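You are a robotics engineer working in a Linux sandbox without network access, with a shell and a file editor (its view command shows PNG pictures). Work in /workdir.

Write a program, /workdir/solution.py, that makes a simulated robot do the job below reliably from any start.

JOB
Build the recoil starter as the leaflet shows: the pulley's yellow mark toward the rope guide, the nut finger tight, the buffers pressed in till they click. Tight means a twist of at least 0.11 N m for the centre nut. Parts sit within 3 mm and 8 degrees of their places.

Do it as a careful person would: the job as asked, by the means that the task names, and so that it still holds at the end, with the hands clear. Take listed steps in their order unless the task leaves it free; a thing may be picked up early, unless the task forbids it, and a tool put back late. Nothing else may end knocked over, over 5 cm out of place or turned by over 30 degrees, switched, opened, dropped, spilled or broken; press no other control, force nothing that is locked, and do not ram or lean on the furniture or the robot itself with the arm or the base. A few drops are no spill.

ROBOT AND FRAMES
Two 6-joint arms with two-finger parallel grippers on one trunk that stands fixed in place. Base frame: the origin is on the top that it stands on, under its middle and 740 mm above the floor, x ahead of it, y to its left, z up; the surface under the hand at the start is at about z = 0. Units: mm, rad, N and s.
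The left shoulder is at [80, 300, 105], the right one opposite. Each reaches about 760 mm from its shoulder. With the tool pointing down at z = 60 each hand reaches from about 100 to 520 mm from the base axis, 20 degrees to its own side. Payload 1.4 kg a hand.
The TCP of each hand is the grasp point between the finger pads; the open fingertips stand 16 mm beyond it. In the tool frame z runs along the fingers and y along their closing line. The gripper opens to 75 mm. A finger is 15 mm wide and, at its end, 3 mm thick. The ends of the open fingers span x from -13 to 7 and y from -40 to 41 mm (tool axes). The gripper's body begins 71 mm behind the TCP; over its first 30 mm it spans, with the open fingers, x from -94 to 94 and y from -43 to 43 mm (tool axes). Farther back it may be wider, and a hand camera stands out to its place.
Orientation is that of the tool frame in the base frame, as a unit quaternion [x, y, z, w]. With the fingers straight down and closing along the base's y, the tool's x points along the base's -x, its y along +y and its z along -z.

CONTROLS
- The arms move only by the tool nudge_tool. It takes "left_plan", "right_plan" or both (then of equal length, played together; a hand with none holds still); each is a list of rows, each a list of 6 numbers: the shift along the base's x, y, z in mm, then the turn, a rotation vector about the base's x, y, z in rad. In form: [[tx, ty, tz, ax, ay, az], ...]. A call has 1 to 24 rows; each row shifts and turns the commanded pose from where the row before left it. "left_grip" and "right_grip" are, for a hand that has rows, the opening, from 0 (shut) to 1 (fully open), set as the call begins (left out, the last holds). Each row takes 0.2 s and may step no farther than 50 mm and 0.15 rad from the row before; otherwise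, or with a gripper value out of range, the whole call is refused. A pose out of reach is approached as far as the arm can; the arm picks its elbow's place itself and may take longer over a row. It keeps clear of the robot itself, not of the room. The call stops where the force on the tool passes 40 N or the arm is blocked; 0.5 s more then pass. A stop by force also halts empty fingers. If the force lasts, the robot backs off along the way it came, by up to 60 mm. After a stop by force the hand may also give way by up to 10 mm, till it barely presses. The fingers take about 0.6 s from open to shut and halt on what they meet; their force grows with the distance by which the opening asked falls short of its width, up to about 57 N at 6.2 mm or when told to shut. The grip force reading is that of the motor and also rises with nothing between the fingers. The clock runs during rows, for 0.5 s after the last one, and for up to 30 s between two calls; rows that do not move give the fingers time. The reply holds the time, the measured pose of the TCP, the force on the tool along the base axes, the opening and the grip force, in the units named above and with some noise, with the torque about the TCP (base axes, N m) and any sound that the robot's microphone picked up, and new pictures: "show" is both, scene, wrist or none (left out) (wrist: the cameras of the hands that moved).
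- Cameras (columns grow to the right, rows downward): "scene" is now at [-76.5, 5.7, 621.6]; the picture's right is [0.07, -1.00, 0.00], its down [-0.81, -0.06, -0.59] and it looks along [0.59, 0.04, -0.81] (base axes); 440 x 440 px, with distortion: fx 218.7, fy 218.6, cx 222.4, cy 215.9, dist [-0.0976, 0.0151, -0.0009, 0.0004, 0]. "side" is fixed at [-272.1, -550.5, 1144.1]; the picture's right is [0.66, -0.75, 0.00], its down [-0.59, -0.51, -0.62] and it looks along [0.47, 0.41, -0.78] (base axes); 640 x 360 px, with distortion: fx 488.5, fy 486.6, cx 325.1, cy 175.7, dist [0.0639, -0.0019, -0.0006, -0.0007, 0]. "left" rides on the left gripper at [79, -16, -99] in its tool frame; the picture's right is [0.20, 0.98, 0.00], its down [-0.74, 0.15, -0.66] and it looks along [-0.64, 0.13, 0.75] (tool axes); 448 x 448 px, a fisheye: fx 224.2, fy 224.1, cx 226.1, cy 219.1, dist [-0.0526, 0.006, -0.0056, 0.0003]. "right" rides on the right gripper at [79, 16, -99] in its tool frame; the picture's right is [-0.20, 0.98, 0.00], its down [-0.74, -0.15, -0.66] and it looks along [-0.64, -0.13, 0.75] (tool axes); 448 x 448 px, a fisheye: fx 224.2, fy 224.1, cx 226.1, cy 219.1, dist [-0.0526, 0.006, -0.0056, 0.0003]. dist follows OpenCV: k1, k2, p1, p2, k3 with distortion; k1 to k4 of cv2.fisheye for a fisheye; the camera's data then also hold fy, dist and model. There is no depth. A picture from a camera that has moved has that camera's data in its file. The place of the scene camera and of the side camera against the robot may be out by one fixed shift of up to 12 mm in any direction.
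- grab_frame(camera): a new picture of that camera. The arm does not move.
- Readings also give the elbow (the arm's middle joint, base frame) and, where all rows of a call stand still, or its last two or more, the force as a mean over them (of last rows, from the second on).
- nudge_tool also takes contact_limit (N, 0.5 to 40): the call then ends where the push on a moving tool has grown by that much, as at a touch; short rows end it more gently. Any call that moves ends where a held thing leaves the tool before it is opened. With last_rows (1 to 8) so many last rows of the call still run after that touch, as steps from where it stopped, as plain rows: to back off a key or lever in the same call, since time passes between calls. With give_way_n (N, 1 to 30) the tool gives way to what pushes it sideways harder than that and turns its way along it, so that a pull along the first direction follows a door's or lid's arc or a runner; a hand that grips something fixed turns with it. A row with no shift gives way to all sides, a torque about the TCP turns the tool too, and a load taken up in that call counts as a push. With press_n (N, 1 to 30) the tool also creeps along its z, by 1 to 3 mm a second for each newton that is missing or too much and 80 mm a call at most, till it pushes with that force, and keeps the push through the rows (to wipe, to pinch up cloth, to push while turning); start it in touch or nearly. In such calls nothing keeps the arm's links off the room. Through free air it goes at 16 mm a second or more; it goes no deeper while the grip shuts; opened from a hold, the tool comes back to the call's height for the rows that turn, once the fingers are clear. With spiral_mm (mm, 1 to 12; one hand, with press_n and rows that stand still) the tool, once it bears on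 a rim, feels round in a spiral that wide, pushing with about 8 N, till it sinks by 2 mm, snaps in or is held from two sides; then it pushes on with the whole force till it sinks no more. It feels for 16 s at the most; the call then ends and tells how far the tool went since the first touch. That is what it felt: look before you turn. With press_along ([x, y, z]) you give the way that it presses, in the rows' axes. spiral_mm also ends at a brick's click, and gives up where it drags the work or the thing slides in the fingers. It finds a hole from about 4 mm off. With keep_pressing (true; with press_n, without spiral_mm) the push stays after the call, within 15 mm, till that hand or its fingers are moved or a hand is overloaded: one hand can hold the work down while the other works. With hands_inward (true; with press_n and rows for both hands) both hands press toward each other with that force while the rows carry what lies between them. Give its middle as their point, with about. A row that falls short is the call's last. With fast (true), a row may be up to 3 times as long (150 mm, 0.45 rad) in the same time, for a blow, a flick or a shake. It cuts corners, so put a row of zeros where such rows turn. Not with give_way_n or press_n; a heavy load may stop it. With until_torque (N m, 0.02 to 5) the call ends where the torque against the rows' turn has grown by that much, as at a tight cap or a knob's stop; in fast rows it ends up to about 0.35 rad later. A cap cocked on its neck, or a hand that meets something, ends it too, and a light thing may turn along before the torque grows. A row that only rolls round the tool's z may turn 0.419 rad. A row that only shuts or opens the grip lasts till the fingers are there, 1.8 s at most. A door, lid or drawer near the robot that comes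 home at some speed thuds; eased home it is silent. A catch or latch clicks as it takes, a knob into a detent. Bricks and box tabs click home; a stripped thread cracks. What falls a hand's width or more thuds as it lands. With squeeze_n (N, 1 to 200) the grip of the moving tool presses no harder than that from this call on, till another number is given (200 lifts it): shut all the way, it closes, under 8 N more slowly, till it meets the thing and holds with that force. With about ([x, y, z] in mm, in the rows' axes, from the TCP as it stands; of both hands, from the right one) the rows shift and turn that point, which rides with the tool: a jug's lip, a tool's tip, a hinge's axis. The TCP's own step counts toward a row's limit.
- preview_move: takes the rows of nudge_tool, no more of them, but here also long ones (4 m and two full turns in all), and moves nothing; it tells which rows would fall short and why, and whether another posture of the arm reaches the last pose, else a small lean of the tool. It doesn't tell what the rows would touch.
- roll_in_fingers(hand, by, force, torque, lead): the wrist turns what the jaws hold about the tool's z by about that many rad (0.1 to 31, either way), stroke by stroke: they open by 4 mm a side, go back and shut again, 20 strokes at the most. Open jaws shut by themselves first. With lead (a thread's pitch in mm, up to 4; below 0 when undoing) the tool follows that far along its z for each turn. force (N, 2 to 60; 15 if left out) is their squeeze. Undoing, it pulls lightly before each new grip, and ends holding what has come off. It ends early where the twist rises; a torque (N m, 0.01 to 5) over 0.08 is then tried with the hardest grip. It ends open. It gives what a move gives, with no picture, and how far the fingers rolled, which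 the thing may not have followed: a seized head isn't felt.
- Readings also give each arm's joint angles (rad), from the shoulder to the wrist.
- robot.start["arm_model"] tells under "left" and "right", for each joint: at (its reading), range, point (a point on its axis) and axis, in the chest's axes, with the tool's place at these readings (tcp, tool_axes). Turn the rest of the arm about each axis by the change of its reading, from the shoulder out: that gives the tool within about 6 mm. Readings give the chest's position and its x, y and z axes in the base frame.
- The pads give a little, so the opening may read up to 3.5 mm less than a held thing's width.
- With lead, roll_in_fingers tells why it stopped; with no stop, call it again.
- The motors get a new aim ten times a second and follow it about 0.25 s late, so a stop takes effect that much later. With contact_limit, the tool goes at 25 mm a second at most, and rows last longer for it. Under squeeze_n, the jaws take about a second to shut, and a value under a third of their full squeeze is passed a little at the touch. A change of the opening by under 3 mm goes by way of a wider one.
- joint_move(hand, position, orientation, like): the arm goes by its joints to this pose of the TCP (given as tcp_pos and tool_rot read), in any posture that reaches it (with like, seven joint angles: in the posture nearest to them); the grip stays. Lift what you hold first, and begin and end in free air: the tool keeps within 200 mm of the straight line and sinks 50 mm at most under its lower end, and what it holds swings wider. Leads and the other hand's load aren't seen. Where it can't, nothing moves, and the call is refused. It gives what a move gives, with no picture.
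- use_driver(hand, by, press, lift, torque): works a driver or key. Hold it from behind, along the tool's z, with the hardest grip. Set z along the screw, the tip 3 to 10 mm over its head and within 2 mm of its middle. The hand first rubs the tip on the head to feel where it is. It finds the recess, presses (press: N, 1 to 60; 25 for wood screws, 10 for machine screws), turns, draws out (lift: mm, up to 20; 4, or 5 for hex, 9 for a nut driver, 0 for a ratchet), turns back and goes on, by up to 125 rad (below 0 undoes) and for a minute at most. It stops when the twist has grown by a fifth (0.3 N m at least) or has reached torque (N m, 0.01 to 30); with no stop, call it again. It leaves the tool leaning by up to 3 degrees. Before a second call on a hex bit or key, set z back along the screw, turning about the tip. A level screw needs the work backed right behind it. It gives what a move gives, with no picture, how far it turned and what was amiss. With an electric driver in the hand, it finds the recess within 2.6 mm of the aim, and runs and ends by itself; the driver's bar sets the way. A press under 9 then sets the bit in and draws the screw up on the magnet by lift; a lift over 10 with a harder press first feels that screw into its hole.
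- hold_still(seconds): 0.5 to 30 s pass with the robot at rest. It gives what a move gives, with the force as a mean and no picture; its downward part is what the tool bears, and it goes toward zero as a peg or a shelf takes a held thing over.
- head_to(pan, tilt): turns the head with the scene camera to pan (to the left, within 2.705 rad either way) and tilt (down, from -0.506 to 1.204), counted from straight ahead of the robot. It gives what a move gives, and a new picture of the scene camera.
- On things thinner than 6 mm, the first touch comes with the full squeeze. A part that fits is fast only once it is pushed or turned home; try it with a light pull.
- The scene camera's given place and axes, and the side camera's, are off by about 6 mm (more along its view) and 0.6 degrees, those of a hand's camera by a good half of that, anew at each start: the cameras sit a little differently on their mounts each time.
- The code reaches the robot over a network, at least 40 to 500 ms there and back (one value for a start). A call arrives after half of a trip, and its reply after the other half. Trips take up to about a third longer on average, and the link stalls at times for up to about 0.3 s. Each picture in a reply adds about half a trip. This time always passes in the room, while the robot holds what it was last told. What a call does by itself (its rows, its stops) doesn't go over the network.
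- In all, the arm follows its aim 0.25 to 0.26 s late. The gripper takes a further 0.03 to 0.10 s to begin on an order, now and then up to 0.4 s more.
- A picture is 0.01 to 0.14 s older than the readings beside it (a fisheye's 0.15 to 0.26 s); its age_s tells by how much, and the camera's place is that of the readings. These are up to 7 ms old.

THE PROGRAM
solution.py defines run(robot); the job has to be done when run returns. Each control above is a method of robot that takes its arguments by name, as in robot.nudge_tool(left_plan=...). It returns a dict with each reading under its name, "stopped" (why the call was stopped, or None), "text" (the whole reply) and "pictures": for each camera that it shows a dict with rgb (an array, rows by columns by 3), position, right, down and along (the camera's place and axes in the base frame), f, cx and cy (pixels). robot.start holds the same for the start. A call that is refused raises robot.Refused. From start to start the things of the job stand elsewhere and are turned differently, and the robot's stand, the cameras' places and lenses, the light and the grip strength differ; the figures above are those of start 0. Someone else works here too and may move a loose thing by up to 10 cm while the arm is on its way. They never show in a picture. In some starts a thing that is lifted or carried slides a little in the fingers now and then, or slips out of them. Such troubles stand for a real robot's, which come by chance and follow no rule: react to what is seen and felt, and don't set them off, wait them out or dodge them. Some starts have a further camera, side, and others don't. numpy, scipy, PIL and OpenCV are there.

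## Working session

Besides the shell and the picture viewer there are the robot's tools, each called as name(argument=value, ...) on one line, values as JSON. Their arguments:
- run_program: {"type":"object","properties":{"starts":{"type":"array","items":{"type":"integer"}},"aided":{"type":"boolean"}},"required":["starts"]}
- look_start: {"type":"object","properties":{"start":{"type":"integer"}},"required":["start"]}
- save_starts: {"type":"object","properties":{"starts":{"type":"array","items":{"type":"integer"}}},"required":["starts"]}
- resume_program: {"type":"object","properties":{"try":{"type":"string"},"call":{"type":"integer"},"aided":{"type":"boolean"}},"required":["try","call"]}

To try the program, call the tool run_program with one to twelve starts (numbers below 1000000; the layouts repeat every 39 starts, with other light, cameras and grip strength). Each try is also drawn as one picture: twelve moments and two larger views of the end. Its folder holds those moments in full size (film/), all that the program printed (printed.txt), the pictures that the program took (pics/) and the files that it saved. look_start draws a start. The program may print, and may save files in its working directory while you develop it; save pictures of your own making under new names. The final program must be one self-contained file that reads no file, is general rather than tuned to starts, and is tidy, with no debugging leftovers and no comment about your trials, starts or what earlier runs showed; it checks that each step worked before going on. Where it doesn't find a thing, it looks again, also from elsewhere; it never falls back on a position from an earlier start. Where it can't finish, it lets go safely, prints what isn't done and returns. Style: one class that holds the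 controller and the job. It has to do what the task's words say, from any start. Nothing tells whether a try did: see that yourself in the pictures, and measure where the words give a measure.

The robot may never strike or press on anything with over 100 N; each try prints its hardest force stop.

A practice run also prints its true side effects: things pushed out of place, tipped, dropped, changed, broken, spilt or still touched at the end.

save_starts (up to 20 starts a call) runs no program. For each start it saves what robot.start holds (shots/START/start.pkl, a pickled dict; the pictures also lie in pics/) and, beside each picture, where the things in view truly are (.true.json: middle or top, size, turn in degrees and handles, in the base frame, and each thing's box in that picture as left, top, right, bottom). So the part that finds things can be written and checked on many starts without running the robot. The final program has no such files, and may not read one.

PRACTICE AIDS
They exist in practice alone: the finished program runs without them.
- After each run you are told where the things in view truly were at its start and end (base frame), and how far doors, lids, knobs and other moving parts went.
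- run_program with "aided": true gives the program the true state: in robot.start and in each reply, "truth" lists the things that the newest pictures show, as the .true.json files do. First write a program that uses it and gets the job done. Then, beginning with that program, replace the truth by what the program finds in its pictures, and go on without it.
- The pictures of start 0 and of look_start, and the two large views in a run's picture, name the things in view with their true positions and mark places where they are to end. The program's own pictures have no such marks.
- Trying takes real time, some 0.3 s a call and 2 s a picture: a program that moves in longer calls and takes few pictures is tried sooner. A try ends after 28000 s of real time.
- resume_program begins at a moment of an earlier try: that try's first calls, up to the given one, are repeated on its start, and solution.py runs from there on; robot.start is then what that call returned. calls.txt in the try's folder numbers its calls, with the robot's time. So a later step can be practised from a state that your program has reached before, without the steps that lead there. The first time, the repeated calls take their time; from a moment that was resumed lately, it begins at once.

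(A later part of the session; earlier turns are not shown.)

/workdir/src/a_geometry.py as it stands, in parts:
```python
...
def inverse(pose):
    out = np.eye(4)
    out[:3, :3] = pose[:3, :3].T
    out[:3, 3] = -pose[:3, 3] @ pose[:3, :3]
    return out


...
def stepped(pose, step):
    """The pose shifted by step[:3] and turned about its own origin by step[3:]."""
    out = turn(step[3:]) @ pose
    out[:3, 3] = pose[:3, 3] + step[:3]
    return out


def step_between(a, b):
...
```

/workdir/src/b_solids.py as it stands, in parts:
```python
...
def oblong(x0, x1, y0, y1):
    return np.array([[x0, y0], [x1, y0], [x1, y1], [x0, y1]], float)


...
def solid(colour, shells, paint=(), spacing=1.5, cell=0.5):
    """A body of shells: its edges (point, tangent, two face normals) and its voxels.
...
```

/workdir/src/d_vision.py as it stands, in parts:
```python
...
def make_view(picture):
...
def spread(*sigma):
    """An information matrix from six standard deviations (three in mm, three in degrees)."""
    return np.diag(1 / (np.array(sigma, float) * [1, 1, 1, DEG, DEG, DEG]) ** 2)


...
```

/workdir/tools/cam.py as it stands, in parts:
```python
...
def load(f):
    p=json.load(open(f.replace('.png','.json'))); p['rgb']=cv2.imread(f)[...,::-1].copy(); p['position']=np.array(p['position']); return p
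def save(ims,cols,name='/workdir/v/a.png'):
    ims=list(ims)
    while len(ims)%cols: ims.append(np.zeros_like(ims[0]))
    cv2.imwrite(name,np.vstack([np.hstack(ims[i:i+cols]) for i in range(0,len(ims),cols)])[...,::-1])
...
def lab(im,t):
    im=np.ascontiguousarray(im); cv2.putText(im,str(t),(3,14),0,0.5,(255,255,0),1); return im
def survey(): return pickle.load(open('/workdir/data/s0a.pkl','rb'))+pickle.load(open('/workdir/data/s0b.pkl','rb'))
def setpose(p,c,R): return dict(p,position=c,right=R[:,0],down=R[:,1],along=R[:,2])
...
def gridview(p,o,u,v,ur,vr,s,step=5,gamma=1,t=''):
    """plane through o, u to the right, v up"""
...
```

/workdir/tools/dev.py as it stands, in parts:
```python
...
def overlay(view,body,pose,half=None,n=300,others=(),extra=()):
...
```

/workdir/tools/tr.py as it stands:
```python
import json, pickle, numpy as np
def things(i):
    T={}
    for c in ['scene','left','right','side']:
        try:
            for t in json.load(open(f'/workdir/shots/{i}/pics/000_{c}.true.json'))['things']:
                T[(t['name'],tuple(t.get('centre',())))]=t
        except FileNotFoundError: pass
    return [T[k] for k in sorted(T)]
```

View /workdir/start0/pics/000_scene.png

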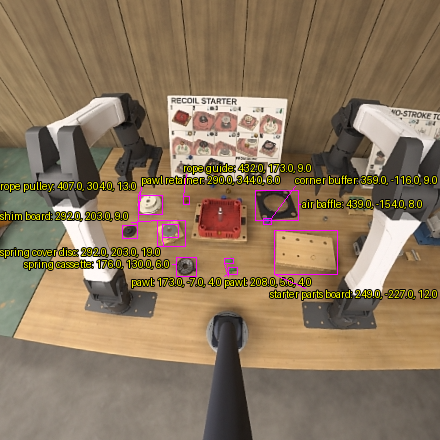

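View /workdir/start0/pics/000_left.png

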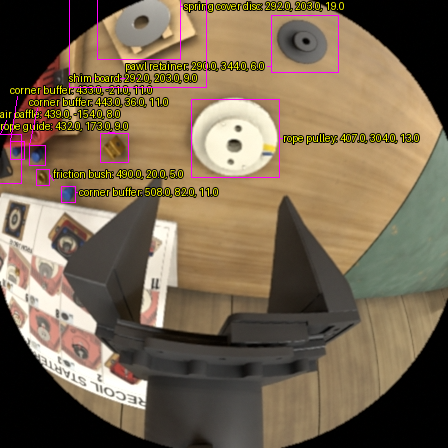

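View /workdir/start0/pics/000_side.png

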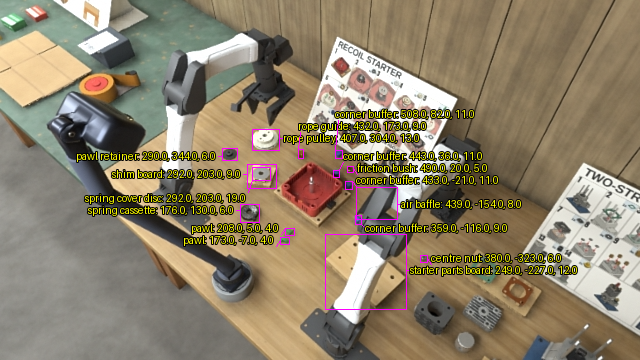

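```bash
cd /workdir && cat tools/ba4.py tools/dims.py tools/meas.py; ls -la data v runs; ./py - <<E
from tr import *
for t in things(0): print(t)
E
```

```text
import sys; sys.path.insert(0,'/workdir/tools')
from match import *
from base0 import *
from scipy.optimize import least_squares
MOUNT={'left':(np.array([79,-16.4,-99.3]),Rot.from_rotvec([-.59983,-.48817,1.30321]).as_matrix()),'right':(np.array([79,16.4,-99.3]),Rot.from_rotvec([-.51469,-.63268,1.68905]).as_matrix())}
def qof(p):
    h=p['cam']; R=Rot.from_matrix(camR(p)).as_matrix()@MOUNT[h][1].T
    return ik(h,p['position']-R@MOUNT[h][0],R)[0]
def grav(h,q):
    p0,R0=fk(h,q); out=[]
    for j in range(6):
        p,R=fk(h,q+np.eye(6)[j]*1e-5); out.append(((p+R@[-30,0,-110])[2]-(p0+R0@[-30,0,-110])[2])/1e-5/300)
    return np.array(out)
def tool(h,q,x,g=None):
    if g is None: g=grav(h,q)
    Rg=cv2.Rodrigues(x[9:12])[0]; p,R=fk(h,q+x[13:19]+g*x[19:25]); return Rg@p*(1+x[12])+x[6:9],Rg@R
def camera(h,q,x,g=None):
    p,R=tool(h,q,x,g); return p+R@(MOUNT[h][0]+x[:3]),R@cv2.Rodrigues(x[3:6])[0]@MOUNT[h][1]
if __name__=='__main__':
    cp,cR,S,Xp,ci,lb,D,e=pickle.load(open('/workdir/data/ba0.pkl','rb'))
    cnt=np.bincount(ci[e<1]); good=np.bincount(lb[e<0.5],minlength=len(Xp))>=5
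    cp/=1.0012;Xp/=1.0012
    T=Xp[good&(abs(Xp[:,2])<6)&(Xp[:,0]<520)&(abs(Xp[:,1])<450)]
    f=least_squares(lambda a:T[:,2]-a[0]*T[:,0]/300-a[1]*T[:,1]/300-a[2],[0,0,0],loss='cauchy',f_scale=0.3); a=f.x; print(len(T),a,np.percentile(abs(f.fun),[25,50,75]))
    a=[0,0.9,0]
    Rg=Rot.from_rotvec([-a[1]/300,a[0]/300,0]).as_matrix(); cp=cp@Rg.T-[0,0,a[2]]; cR=Rg@cR
    Q=[qof(p) for p in P]; G=[grav(p['cam'],q) for p,q in zip(P,Q)]; X={}
    for h in MOUNT:
        I=[i for i in range(len(P)) if P[i]['cam']==h and cnt[i]>55 and not 76<=i<=79]
        def res(x):
            o=[]
            for i in I:
                p,R=camera(h,Q[i],x,G[i]); o.append(np.r_[p-cp[i],3*np.degrees(cv2.Rodrigues(R@cR[i].T)[0][:,0])])
            return np.r_[np.ravel(o),0.3*x/sc]
        sc=np.r_[[3]*3,[0.006]*3,[20]*3,[0.01]*3,0.0002,[0.05]*6,[0.03]*6]
        f=least_squares(res,np.zeros(25),x_scale=sc,loss='soft_l1'); x=X[h]=f.x
        print(h,f.fun[:-25].reshape(-1,6).std(0),x[:3],np.degrees(x[3:6]),x[6:9],np.degrees(x[9:12]),np.degrees(x[13:]))
    pickle.dump((cp,cR,cnt,X),open('/workdir/data/cal0.pkl','wb'))
from meas import *
V=[make_view(p) for p in P[:101]]
def views(c,k): return [V[i] for i in best(np.array(c,float),Z,k,0.3)]
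def up(x,y,z,yaw): return shift(x,y,z)@turn(yaw*DEG*Z)
def lying(x,y,yaw): return shift(x,y,0)@turn(yaw*DEG*Z)@shift(6.5,0,4.4)@turn(90*DEG*Z)@turn(-90*DEG*Y)@turn(-8.3*DEG*Z)
T=[('cassette',up(177,133,0,-106)),('disc',up(292,203,18,0)),('pulley',up(491,278,0,-179)),('bush',up(490,20,0,0)),('retainer',up(290,344,0,0)),('nut',up(380,-323,0,-130)),('guide',up(432,173,0,-143)),('baffle',up(439,-154,0,-81)),('buffer',up(433,-21,0,0)),('buffer',up(508,82,0,0)),('pawl',lying(208,5,-99)),('pawl',lying(173,-7,96)),('buffer',up(359,-116,9.5,-29)@turn(90*DEG*X)@shift(z=-10.5))]
sel=sys.argv[1:]; ims=[]
def hkey(p):
    r=np.hypot(*(abs(p[:2])-SOCKET))
    if r<10.6 and abs(p[:2]).max()<61.9: return 'sock%.1f'%(round(r*2)/2)
    m=abs(p[:2]).max(); 
    return 'sq%d'%round(m) if abs(m-round(m))<0.001 else 'c%d'%min(50,round(np.hypot(*p[:2])))
if 'housing' in sel:
    I=list(range(30,40))+[76,77,78,79,81,82,83,84,85,42,43,44,88,89]; vs=[V[i] for i in I]
    f=fit(HOUSING,up(340,40,0,-90),vs,spread(9,9,9,5,5,5)); print(f.pose[:3,3],f.pose[:3,2]/DEG,f.score,f.count)
    ps=[fit(HOUSING,f.pose,[v],spread(1,1,1,.5,.5,.5),(2,2)).pose for v in vs]
    ringfit(HOUSING,ps,vs,hkey,3); ringfit(SHAFT,ps,vs); ringfit(PLATE,ps,vs,lambda p:'x' if abs(p[0])>PLATE_HALF[0]-.01 else 'y',4)
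for k,pose in T:
    vs=views(pose[:3,3],12); b=BODY[k]
    f=fit(b,pose,vs,spread(3,3,3,1,1,2) if k!='pawl' else spread(3,3,3,4,4,4))
    print(k,f.pose[:3,3],step_between(pose,f.pose)/[1,1,1,DEG,DEG,DEG],'%.2f'%f.score,'low %.2f'%carry(f.pose,b.corners)[:,2].min())
    if k in sel: ringfit(b,[f.pose]*len(vs),vs,{'baffle':hkey,'nut':lambda p:np.hypot(*p[:2])>5,'guide':lambda p:'x' if abs(p[0])>9.99 else 'y' if abs(p[1])>7.3 else 'i','pawl':lambda p:-1 if np.hypot(*p[:2])<3 else int(np.linalg.norm(PAWL_OUTLINE-p[:2],axis=1).argmin())}.get(k))
    if len(ims)<24: ims+=[overlay(vs[j],b,f.pose,n=230) for j in (0,6)]
save(ims,8)
from dev import *
P=cam.cal_survey(); cnt=pickle.load(open('data/cal0.pkl','rb'))[2]
def best(c,n,k,pw=2):
    sc=[]
    for i,p in enumerate(P[:101]):
        d=p['position']-c; uv=cam.proj(p,c); L=np.linalg.norm(d)
        f=abs(d@n/L) if n is not None else np.hypot(*d[:2])/L
        sc.append(f**pw/L*(np.hypot(*(uv-224))<200)*(uv[1]<175 or (175<uv[0]<275 and uv[1]<280))*(cnt[i]>45))
    return np.argsort(sc)[::-1][:k]
def top(c,yaw,hf,k=3,st=5,n=450):
    c=np.array(c,float); R=turn(yaw*DEG*Z)
    return np.median([cam.gridview(P[i],c,R[:3,0],R[:3,1],(-hf,hf),(-hf,hf),n/2/hf+1e-9,st,0.7) for i in best(c,Z,k,8)],0).astype(np.uint8)
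def side(c,hf,j=0,st=5,n=450,pw=4):
    c=np.array(c,float); i=best(c,None,j+1,pw)[j]; d=c-P[i]['position']; u=unit(np.cross(d,Z))
    return cam.gridview(P[i],c*[1,1,0],u,Z,(-hf,hf),(c[2]-hf,c[2]+hf),n/2/hf+1e-9,st,0.7,'%d el%.0f'%(i,np.degrees(np.arcsin(-unit(d)[2]))))
data:
total 110884
drwxr-xr-x  2 agent agent     4096 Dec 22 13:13 .
drwxr-xr-x 10 agent agent     4096 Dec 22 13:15 ..
-rw-r--r--  1 agent agent  3671667 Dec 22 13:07 ba0.pkl
-rw-r--r--  1 agent agent    11277 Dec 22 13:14 cal0.pkl
-rw-r--r--  1 agent agent  8576678 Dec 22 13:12 h0.pkl
-rw-r--r--  1 agent agent  8576541 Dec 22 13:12 h117.pkl
-rw-r--r--  1 agent agent  8574107 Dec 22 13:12 h39.pkl
-rw-r--r--  1 agent agent  8574131 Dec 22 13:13 h78.pkl
-rw-r--r--  1 agent agent  6308125 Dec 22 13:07 m0.pkl
-rw-r--r--  1 agent agent 33383155 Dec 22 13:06 s0a.pkl
-rw-r--r--  1 agent agent 33991533 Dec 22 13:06 s0b.pkl
-rw-r--r--  1 agent agent  1846047 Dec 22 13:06 s0log.pkl
-rw-r--r--  1 agent agent      801 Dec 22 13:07 x0.pkl

runs:
total 36
drwxr-xr-x  9 agent agent 4096 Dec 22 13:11 .
drwxr-xr-x 10 agent agent 4096 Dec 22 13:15 ..
drwxr-xr-x  4 agent agent 4096 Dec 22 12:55 004_start0
drwxr-xr-x  4 agent agent 4096 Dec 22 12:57 005_start0
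drwxr-xr-x  4 agent agent 4096 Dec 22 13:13 006_start0
drwxr-xr-x  4 agent agent 4096 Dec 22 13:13 007_start0
drwxr-xr-x  4 agent agent 4096 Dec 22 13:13 007_start117
drwxr-xr-x  4 agent agent 4096 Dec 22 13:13 007_start39
drwxr-xr-x  4 agent agent 4096 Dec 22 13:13 007_start78

v:
total 3792
drwxr-xr-x  2 agent agent    4096 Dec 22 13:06 .
drwxr-xr-x 10 agent agent    4096 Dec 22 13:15 ..
-rw-r--r--  1 agent agent 1319707 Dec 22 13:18 a.png
-rw-r--r--  1 agent agent 2548055 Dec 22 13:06 b.png
{'name': 'air baffle', 'centre': [439.0, -154.0, 8.0], 'size': [132.0, 132.0, 15.0], 'yaw': -81.0, 'tilt': 0, 'foot_top_z': [0.0, 15.0], 'box': [356, 187, 397, 219]}
{'name': 'centre nut', 'centre': [380.0, -323.0, 6.0], 'size': [14.0, 16.0, 12.0], 'yaw': -130.0, 'tilt': 0, 'foot_top_z': [0.0, 12.0], 'box': [420, 255, 427, 262]}
{'name': 'corner buffer', 'centre': [359.0, -116.0, 9.0], 'size': [19.0, 19.0, 21.0], 'yaw': -29.0, 'tilt': 90, 'foot_top_z': [-4.0, 23.0], 'box': [355, 215, 361, 224]}
{'name': 'corner buffer', 'centre': [433.0, -21.0, 11.0], 'size': [19.0, 19.0, 21.0], 'yaw': 104.0, 'tilt': 0, 'foot_top_z': [0.0, 21.0], 'box': [345, 181, 352, 189]}
{'name': 'corner buffer', 'centre': [443.0, 36.0, 11.0], 'size': [19.0, 19.0, 21.0], 'yaw': 110.0, 'tilt': 0, 'foot_top_z': [0.0, 21.0], 'box': [333, 170, 339, 177]}
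{'name': 'corner buffer', 'centre': [508.0, 82.0, 11.0], 'size': [19.0, 19.0, 21.0], 'yaw': 66.0, 'tilt': 0, 'foot_top_z': [0.0, 21.0], 'box': [335, 150, 342, 158]}
{'name': 'friction bush', 'centre': [490.0, 20.0, 5.0], 'size': [20.0, 20.0, 9.0], 'yaw': 124.0, 'tilt': 0, 'foot_top_z': [0.0, 9.0], 'box': [347, 166, 353, 172]}
{'name': 'pawl', 'centre': [173.0, -7.0, 4.0], 'size': [12.0, 24.0, 17.0], 'yaw': 96.0, 'tilt': 90, 'foot_top_z': [-3.0, 12.0], 'box': [280, 237, 289, 244]}
{'name': 'pawl', 'centre': [208.0, 5.0, 4.0], 'size': [12.0, 24.0, 17.0], 'yaw': -99.0, 'tilt': 90, 'foot_top_z': [-3.0, 12.0], 'box': [285, 228, 294, 235]}
{'name': 'pawl retainer', 'centre': [290.0, 344.0, 6.0], 'size': [48.0, 48.0, 11.0], 'yaw': 61.0, 'tilt': 0, 'foot_top_z': [0.0, 11.0], 'box': [222, 148, 237, 160]}
{'name': 'rope guide', 'centre': [432.0, 173.0, 9.0], 'size': [20.0, 15.0, 18.0], 'yaw': -143.0, 'tilt': 0, 'foot_top_z': [0.0, 18.0], 'box': [298, 149, 303, 158]}
{'name': 'rope pulley', 'centre': [407.0, 304.0, 13.0], 'size': [84.0, 84.0, 26.0], 'yaw': 180.0, 'tilt': 0, 'foot_top_z': [0.0, 26.0], 'box': [252, 129, 279, 150]}
{'name': 'shim board', 'centre': [292.0, 203.0, 9.0], 'size': [72.0, 72.0, 18.0], 'yaw': -60.0, 'tilt': 0, 'foot_top_z': [0.0, 18.0], 'box': [247, 164, 276, 188]}
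{'name': 'spring cassette', 'centre': [176.0, 130.0, 6.0], 'size': [59.0, 52.0, 11.0], 'yaw': -106.0, 'tilt': 0, 'foot_top_z': [0.0, 11.0], 'box': [240, 204, 259, 222]}
{'name': 'spring cover disc', 'centre': [292.0, 203.0, 19.0], 'size': [52.0, 52.0, 2.0], 'yaw': -60.0, 'tilt': 0, 'foot_top_z': [18.0, 20.0], 'box': [252, 167, 270, 180]}
{'name': 'starter parts board', 'centre': [249.0, -227.0, 12.0], 'size': [180.0, 112.0, 24.0], 'yaw': -95.0, 'tilt': 0, 'foot_top_z': [0.0, 24.0], 'box': [325, 234, 406, 309]}
```

```bash
cd /workdir && sed -i '/^    a=\[0,0.9,0\]/d' tools/ba4.py && ./py tools/ba4.py && ./py tools/dims.py housing
```

```text
45 [-4.67  0.81  4.17] [0.15 0.59 1.6 ]
left [0.41 0.5  0.37 0.22 0.25 0.3 ] [-3.75  3.08  2.46] [-0.06 -0.13 -0.04] [-16.15   2.24  -2.05] [ 0.24 -0.77  0.08] [-0.34  0.14 -0.28 -3.75 -1.76 -2.    0.   -0.26 -0.15 -0.99 -2.99 -0.02]
right [0.54 0.6  0.38 0.19 0.26 0.35] [ 4.72  3.66 -7.25] [-0.22 -0.19 -0.08] [-6.26 -2.43 -3.  ] [ 0.01 -0.98 -0.04] [-0.22  0.2  -0.03 -1.96 -1.27  0.21  0.   -0.45  0.27 -1.58 -1.95 -0.07]
[340.41  39.94   1.78] [-0.02 -0.07 57.3 ] 0.43721075086121614 9378
   ('c50', '16.0', '') 48 out,z [-0.03 -0.01] clear 0.86 med 0.12
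   ('c50', '50.0', '') 374 out,z [-0.04 -0.02] clear 0.86 med 0.14
   ('c50', 'side', '') 136 out,z [-0.06 -0.  ] clear 0.80 med 0.21
   ('sock10.0', '48.0', '') 200 out,z [0.5  1.14] clear 0.40 med 0.28
   ('sock10.0', '50.0', '') 11 out,z [0.59 0.51] clear 0.22 med 1.03
   ('sock10.0', 'side', '') 608 out,z [0.41 0.  ] clear 0.39 med 0.31
   ('sock5.0', '52.0', '') 328 out,z [-0.17  1.02] clear 0.43 med 0.29
   ('sock5.0', 'side', '') 288 out,z [0.17 0.  ] clear 0.41 med 0.70
   ('sock6.5', '52.0', '') 449 out,z [-0.95  0.79] clear 0.44 med 0.35
   ('sock6.5', 'side', '') 51 out,z [-1.  0.] clear 0.38 med 0.95
   ('sq44', '20.0', 'paint') 20 out,z [-0.49  0.25] clear 0.27 med 0.31
   ('sq45', '20.0', 'paint') 20 out,z [-0.56  0.19] clear 0.85 med 0.12
   ('sq50', '20.0', 'paint') 19 out,z [-0.51  0.37] clear 0.95 med 0.08
   ('sq51', '20.0', 'paint') 18 out,z [-0.51  0.41] clear 0.96 med 0.12
   ('sq56', '20.0', 'paint') 18 out,z [-0.55  0.38] clear 0.95 med 0.12
   ('sq57', '20.0', 'paint') 18 out,z [-0.58  0.35] clear 0.95 med 0.11
   ('sq60', '20.0', 'paint') 18 out,z [-1.19  0.79] clear 0.92 med 0.35
   ('sq62', '24.0', 'paint') 466 out,z [0.45 0.45] clear 0.36 med 0.41
   ('sq62', '44.0', 'paint') 513 out,z [-0.04  0.04] clear 0.37 med 0.25
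   ('sq62', '50.0', '') 351 out,z [-0.13 -0.04] clear 0.40 med 0.11
   ('sq62', 'side', 'paint') 2892 out,z [-0.16 -0.  ] clear 0.42 med 0.18
   ('sq65', '50.0', '') 8 out,z [0.02 0.13] clear 0.62 med 0.10
   ('sq66', '16.0', '') 398 out,z [-0.08 -0.01] clear 0.82 med 0.17
   ('sq66', '24.0', 'paint') 24 out,z [0.26 0.26] clear 0.35 med 0.18
   ('sq66', '44.0', 'paint') 23 out,z [ 0.12 -0.12] clear 0.31 med 0.16
   ('sq66', '50.0', '') 1868 out,z [ 0.04 -0.06] clear 0.81 med 0.14
   ('sq66', 'side', '') 56 out,z [-0.02  0.  ] clear 0.90 med 0.13
   ('sq66', 'side', 'paint') 144 out,z [-0.09  0.  ] clear 0.43 med 0.23
   (2.0, '88.5', '') 22 out,z [ 0.37 -0.38] clear 0.59 med 0.36
   (2.0, 'side', '') 24 out,z [-0.07 -0.07] clear 0.64 med 0.38
   (3.0, '87.5', '') 100 out,z [-0.2  -0.27] clear 0.71 med 0.32
   (3.0, 'side', '') 644 out,z [-0.13  0.  ] clear 0.50 med 0.53
   (5.0, '66.0', '') 14 out,z [ 0.33 -0.15] clear 0.59 med 0.23
   (5.0, 'side', '') 8 out,z [0.16 0.16] clear 0.58 med 0.25
   (6.0, 'side', '') 8 out,z [0.09 0.09] clear 0.52 med 0.15
   (7.0, '20.0', '') 313 out,z [-0.03  0.3 ] clear 0.24 med 0.13
   (7.0, '64.0', '') 224 out,z [-0.26  0.26] clear 0.67 med 0.40
   (7.0, 'side', '') 1334 out,z [-0.13  0.  ] clear 0.29 med 0.34
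   ('x', '0.0', '') 152 out,z [0.46 1.01] clear 0.43 med 0.46
   ('x', '16.0', '') 1465 out,z [ 1.62 -0.77] clear 0.28 med 0.59
   ('x', 'side', '') 56 out,z [-1.03  0.  ] clear 0.23 med 0.81
   ('y', '0.0', '') 217 out,z [-1.65 -0.13] clear 0.24 med 1.70
   ('y', '16.0', '') 1616 out,z [-1.88  1.96] clear 0.21 med 1.62
cassette [176.6  133.2   -0.81] [-0.4   0.2  -0.81 -0.83 -0.99  0.76] 0.52 low -1.40
disc [292.24 203.49  17.23] [ 0.24  0.49 -0.77 -0.61  0.34 -0.02] 0.69 low 16.91
pulley [491.24 278.69  -0.27] [ 0.24  0.69 -0.27 -0.22  0.43  1.26] 0.61 low -0.63
bush [491.41  20.39  -1.25] [ 1.41  0.39 -1.25 -0.48 -0.05  0.43] 0.41 low -1.33
retainer [289.47 344.73  -1.15] [-0.53  0.73 -1.15 -0.48  0.86  0.04] 0.61 low -1.56
nut [ 380.53 -323.63   -0.99] [ 0.53 -0.63 -0.99 -0.01 -0.54  0.39] 0.46 low -1.06
guide [432.31 172.76  -1.09] [ 0.31 -0.24 -1.09 -0.03  0.18 -0.22] 0.53 low -1.13
baffle [ 439.36 -154.54   -0.48] [ 0.36 -0.54 -0.48  0.15  0.16  0.5 ] 0.48 low -0.82
buffer [433.3  -20.83  -1.16] [ 0.3   0.17 -1.16 -0.28 -0.24  0.78] 0.57 low -1.18
buffer [509.28  81.88  -0.93] [ 1.28 -0.12 -0.93 -0.03  0.31  0.83] 0.71 low -0.95
pawl [207.09  -1.22   4.96] [ 0.11  0.2   0.56  0.21  3.42 -0.03] 0.79 low 0.44
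pawl [172.74  -0.83   5.68] [ 0.42 -0.29  1.28  1.64  3.61  0.79] 0.76 low 0.15
buffer [ 364.98 -106.97    8.13] [ 0.89 -0.15 -1.37  0.4  -0.22  0.52] 0.66 low -1.53
```

```bash
cd /workdir && ./py - <<E
from dev import *
P=cam.survey()
ims=[]
for i in (101,102,105,106,109,110):
    im=P[i]['rgb'][150:400,50:400]; im=cv2.resize(im,None,fx=2,fy=2,interpolation=cv2.INTER_CUBIC); ims.append(lab((255*(im/255.)**0.6).astype(np.uint8),i))
save(ims,2)
from tr import *
import collections
S=collections.defaultdict(list)
for i in range(39):
    for t in things(i):
        if 'centre' in t: S[t['name'],tuple(t['size'])].append(t['centre'])
        else: S[t['name'],()].append([0,0,0])
for k,v in S.items(): print(k,len(v),np.min(v,0),np.max(v,0))
E
```

```text
('air baffle', (132.0, 132.0, 15.0)) 39 [ 359. -476.    8.] [642.  14.  13.]
('centre nut', (14.0, 16.0, 12.0)) 38 [ 101. -432.    6.] [496.  41.  24.]
('corner buffer', (19.0, 19.0, 21.0)) 156 [  23. -542.    9.] [584. 438.  18.]
('friction bush', (20.0, 20.0, 9.0)) 37 [ 135. -439.    5.] [557. 156.  23.]
('pawl', (12.0, 24.0, 17.0)) 77 [  -9. -539.    4.] [606. 285.   4.]
('pawl retainer', (48.0, 48.0, 11.0)) 39 [  49. -125.    6.] [487. 564.   6.]
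('rope guide', (20.0, 15.0, 18.0)) 39 [ 159. -352.    9.] [484. 577.   9.]
('rope pulley', (84.0, 84.0, 26.0)) 39 [129. -79.  13.] [546. 533.  13.]
('shim board', (72.0, 72.0, 18.0)) 15 [218.  97.   9.] [368. 263.   9.]
('spring cassette', (59.0, 52.0, 11.0)) 39 [  82. -187.    6.] [530. 648.   6.]
('spring cover disc', (52.0, 52.0, 2.0)) 39 [112. -16.  19.] [368. 516.  19.]
('starter parts board', (180.0, 112.0, 24.0)) 22 [ 225. -385.   12.] [ 467. -185.   12.]
('starter leaflet', (420.0, 193.0, 265.0)) 7 [ 584. -160.  133.] [639. -92. 133.]
('base gasket', (60.0, 59.0, 1.0)) 23 [ 400. -560.   19.] [ 450. -360.   19.]
('copper head gasket', (58.0, 58.0, 1.0)) 1 [ 450. -250.   19.] [ 450. -250.   19.]
('cylinder head', (76.0, 59.0, 22.0)) 1 [ 345. -215.   11.] [ 345. -215.   11.]
('gasket board', (180.0, 90.0, 18.0)) 9 [ 400. -455.    9.] [ 450. -405.    9.]
('cylinder barrel', (80.0, 59.0, 60.0)) 4 [ 255. -528.   30.] [ 624. -378.   30.]
```

View /workdir/v/a.png

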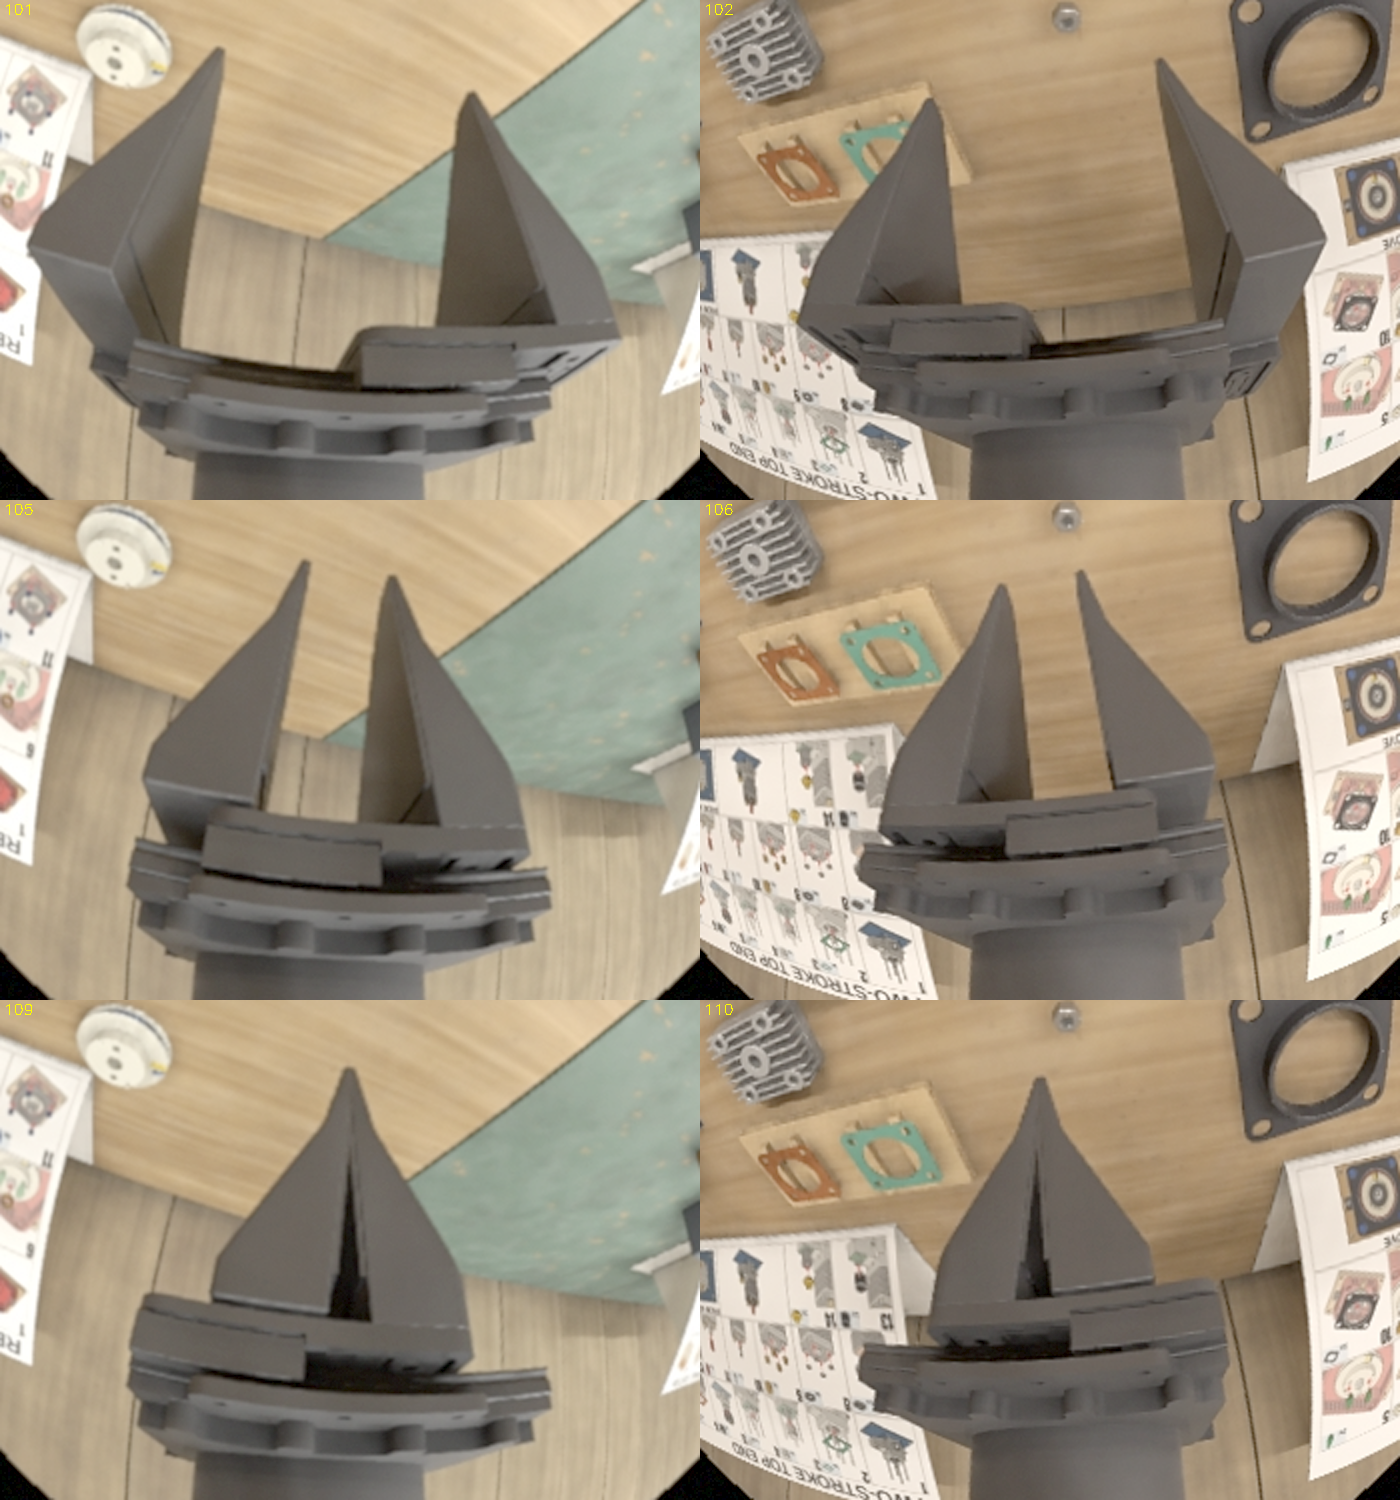

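```bash
cd /workdir && cat > tools/fing.py <<'E'
from dev import *
P=cam.survey(); Xc=pickle.load(open('data/cal0.pkl','rb'))[3]
ims=[]
for i in (101,102,105,106,109,110):
    p=P[i]; h=p['cam']; M=stepped(MOUNT[h],Xc[h][:6]); q=cam.setpose(p,M[:3,3],M[:3,:3])
    print(p['r'][h+'_finger_gap'])
    ims.append(cam.gridview(q,[7,0,0],Y,Z,(-75,75),(-65,25),5,5,0.6,i))
save(ims,2)
E
./py tools/fing.py
```

```text
75.1
75.1
22.9
22.7
0.0
0.0
```

View /workdir/v/a.png

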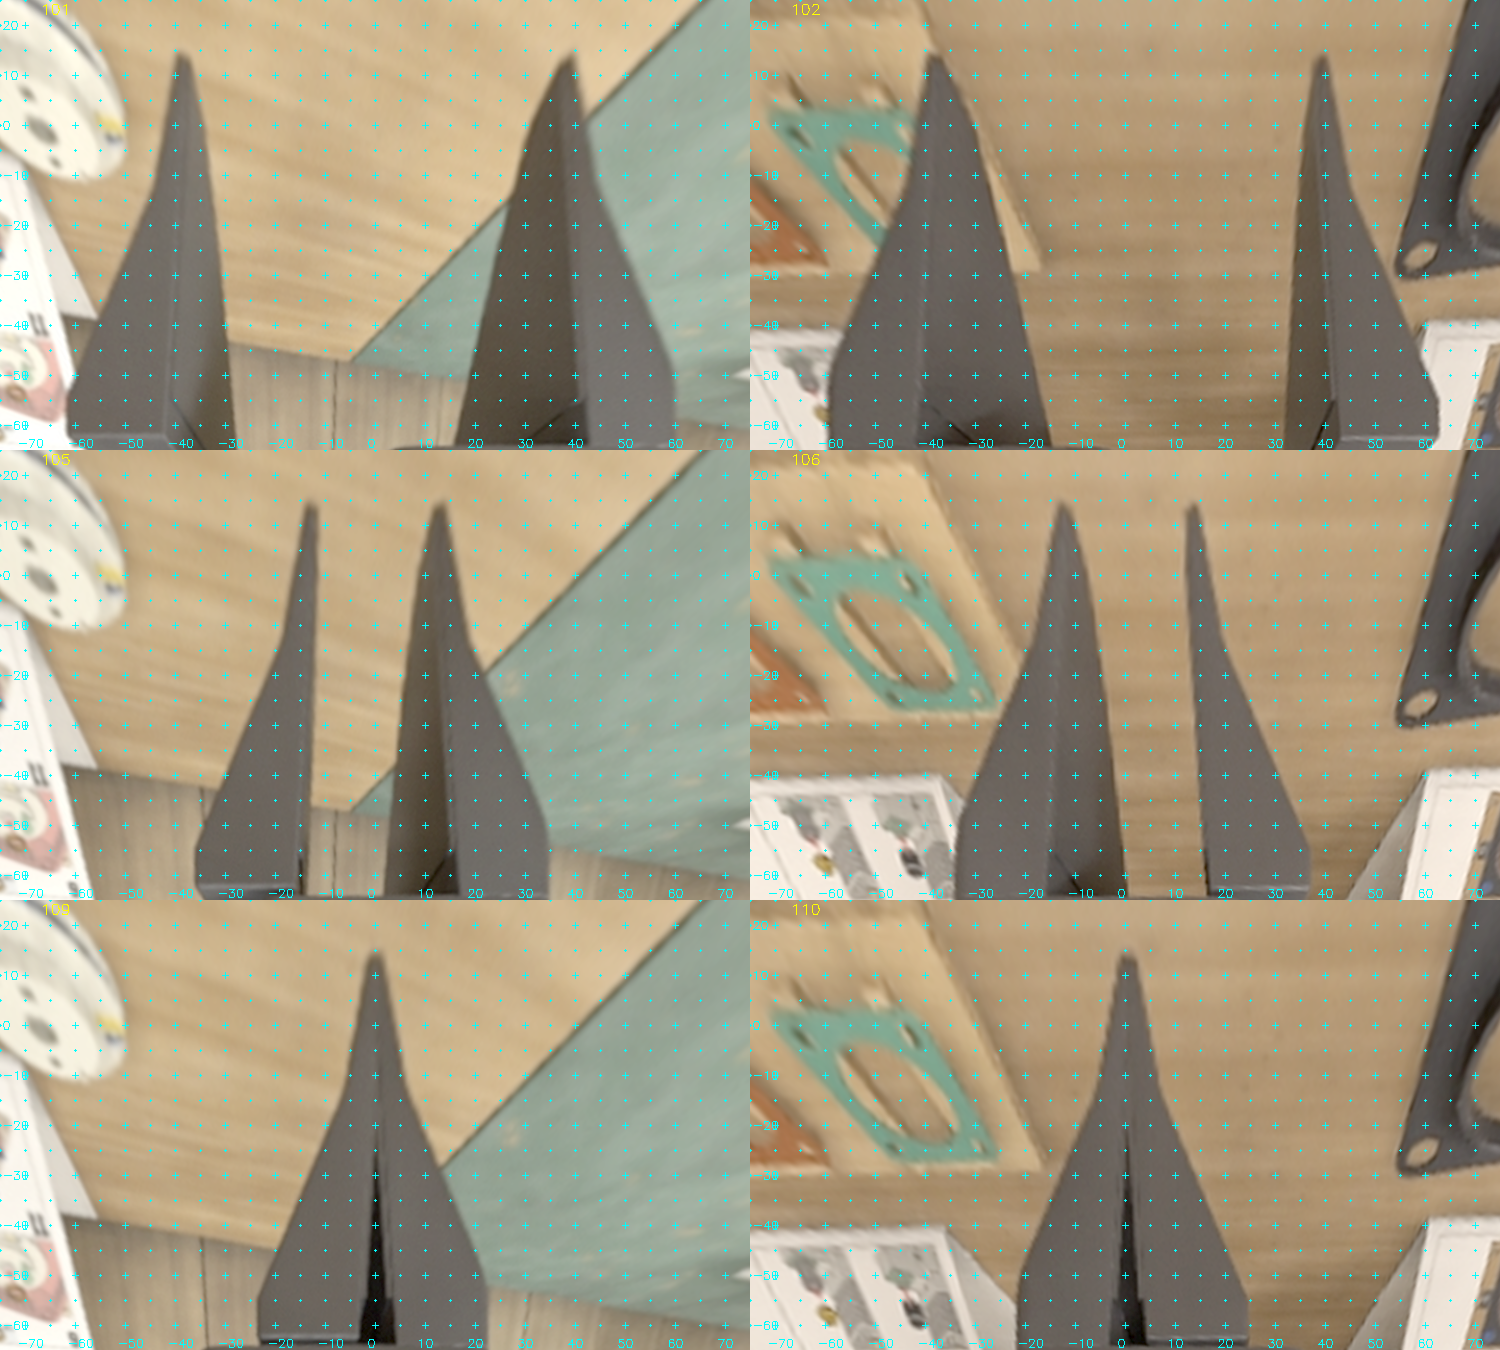

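```bash
cd /workdir && ./py - <<'E'
import re
s=open('src/b_solids.py').read()
s+='''
def finger(side, gap=0.0):
    """A finger's shell in the tool's frame; each level is z, back, front, inner face, outer face."""
    levels = ((-54, -75, 7, 3.4, 23.6), (-12, -33, 7, 1.4, 7.0), (13, -8, 7, 0.3, 2.9), (15.6, -5, 5, 0.2, 2.5))
    rings = [np.c_[oblong(back, front, *sorted(side * (gap / 2 + np.array(faces)))), np.full(4, z)]
             for z, back, front, *faces in levels]
    return SimpleNamespace(rings=np.array(rings), hole=False)


FINGER = {side: solid("black", [finger(side)], (), 50, 0.8) for side in (-1, 1)}
OPEN_JAWS = solid("black", [finger(side, FULL_GAP) for side in (-1, 1)], (), 0.8, 0.5)


'''
open('src/b_solids.py','w').write(s)
E
./py - <<'E'
from dev import *
import time
Xc=pickle.load(open('data/cal0.pkl','rb'))[3]
J=OPEN_JAWS; k=J.edges[:,0,2]>-32; J.edges=J.edges[k]; J.painted=J.painted[k]
D={'left':[],'right':[]}; ims=[]; mx=0
for i in range(40):
    st=pickle.load(open(f'shots/{i}/start.pkl','rb'))
    for h in HANDS:
        v=make_view(st['pictures'][h]); v.pose=MOUNT[h]; mx=np.maximum(mx,v.rgb.max(2))
        f=fit(J,np.eye(4),[v],spread(5,5,5,.4,.4,.4),(20,14,10,6,4,3,2,2,1.5,1.5))
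        M=inverse(f.pose)@MOUNT[h]; d=step_between(MOUNT[h],M)/[1,1,1,DEG,DEG,DEG]; D[h].append(np.r_[d,f.score])
        if i==0: print(h,d,Xc[h][:6]/[1,1,1,DEG,DEG,DEG],step_between(f.pose,MOUNT[h]@inverse(stepped(MOUNT[h],Xc[h][:6])))/[1,1,1,DEG,DEG,DEG])
        if i<3: ims.append(overlay(v,J,f.pose,130,700)[:450])
for h in HANDS: print(h,np.mean(D[h],0),np.std(D[h],0),np.sort(np.array(D[h])[:,6])[:8])
save(ims,2)
y,x=np.nonzero(mx<60); print(np.hypot(x-223.5,y-223.5).min(),np.hypot(x-226.1,y-219.1).min())
E
```

```text
left [-4.73  2.93  1.78  0.06  0.45 -0.18] [-3.75  3.08  2.46 -0.06 -0.13 -0.04] [ 0.03 -0.16  0.11  0.11  0.58 -0.14]
right [ 2.39  1.85 -2.47  0.49  0.19 -0.83] [ 4.72  3.66 -7.25 -0.22 -0.19 -0.08] [-1.88 -2.02  5.09  0.71  0.38 -0.75]
left [-1.49 -0.01 -0.24  0.15  0.56 -0.05  0.64] [2.99 2.42 3.   0.19 0.18 0.18 0.06] [0.53 0.53 0.53 0.53 0.54 0.57 0.58 0.59]
right [-0.97 -0.74 -1.02 -0.29  0.51 -0.21  0.58] [2.64 2.16 4.21 0.24 0.16 0.25 0.07] [0.44 0.44 0.46 0.46 0.5  0.5  0.51 0.54]
230.21403084955531 235.17657196242996
```

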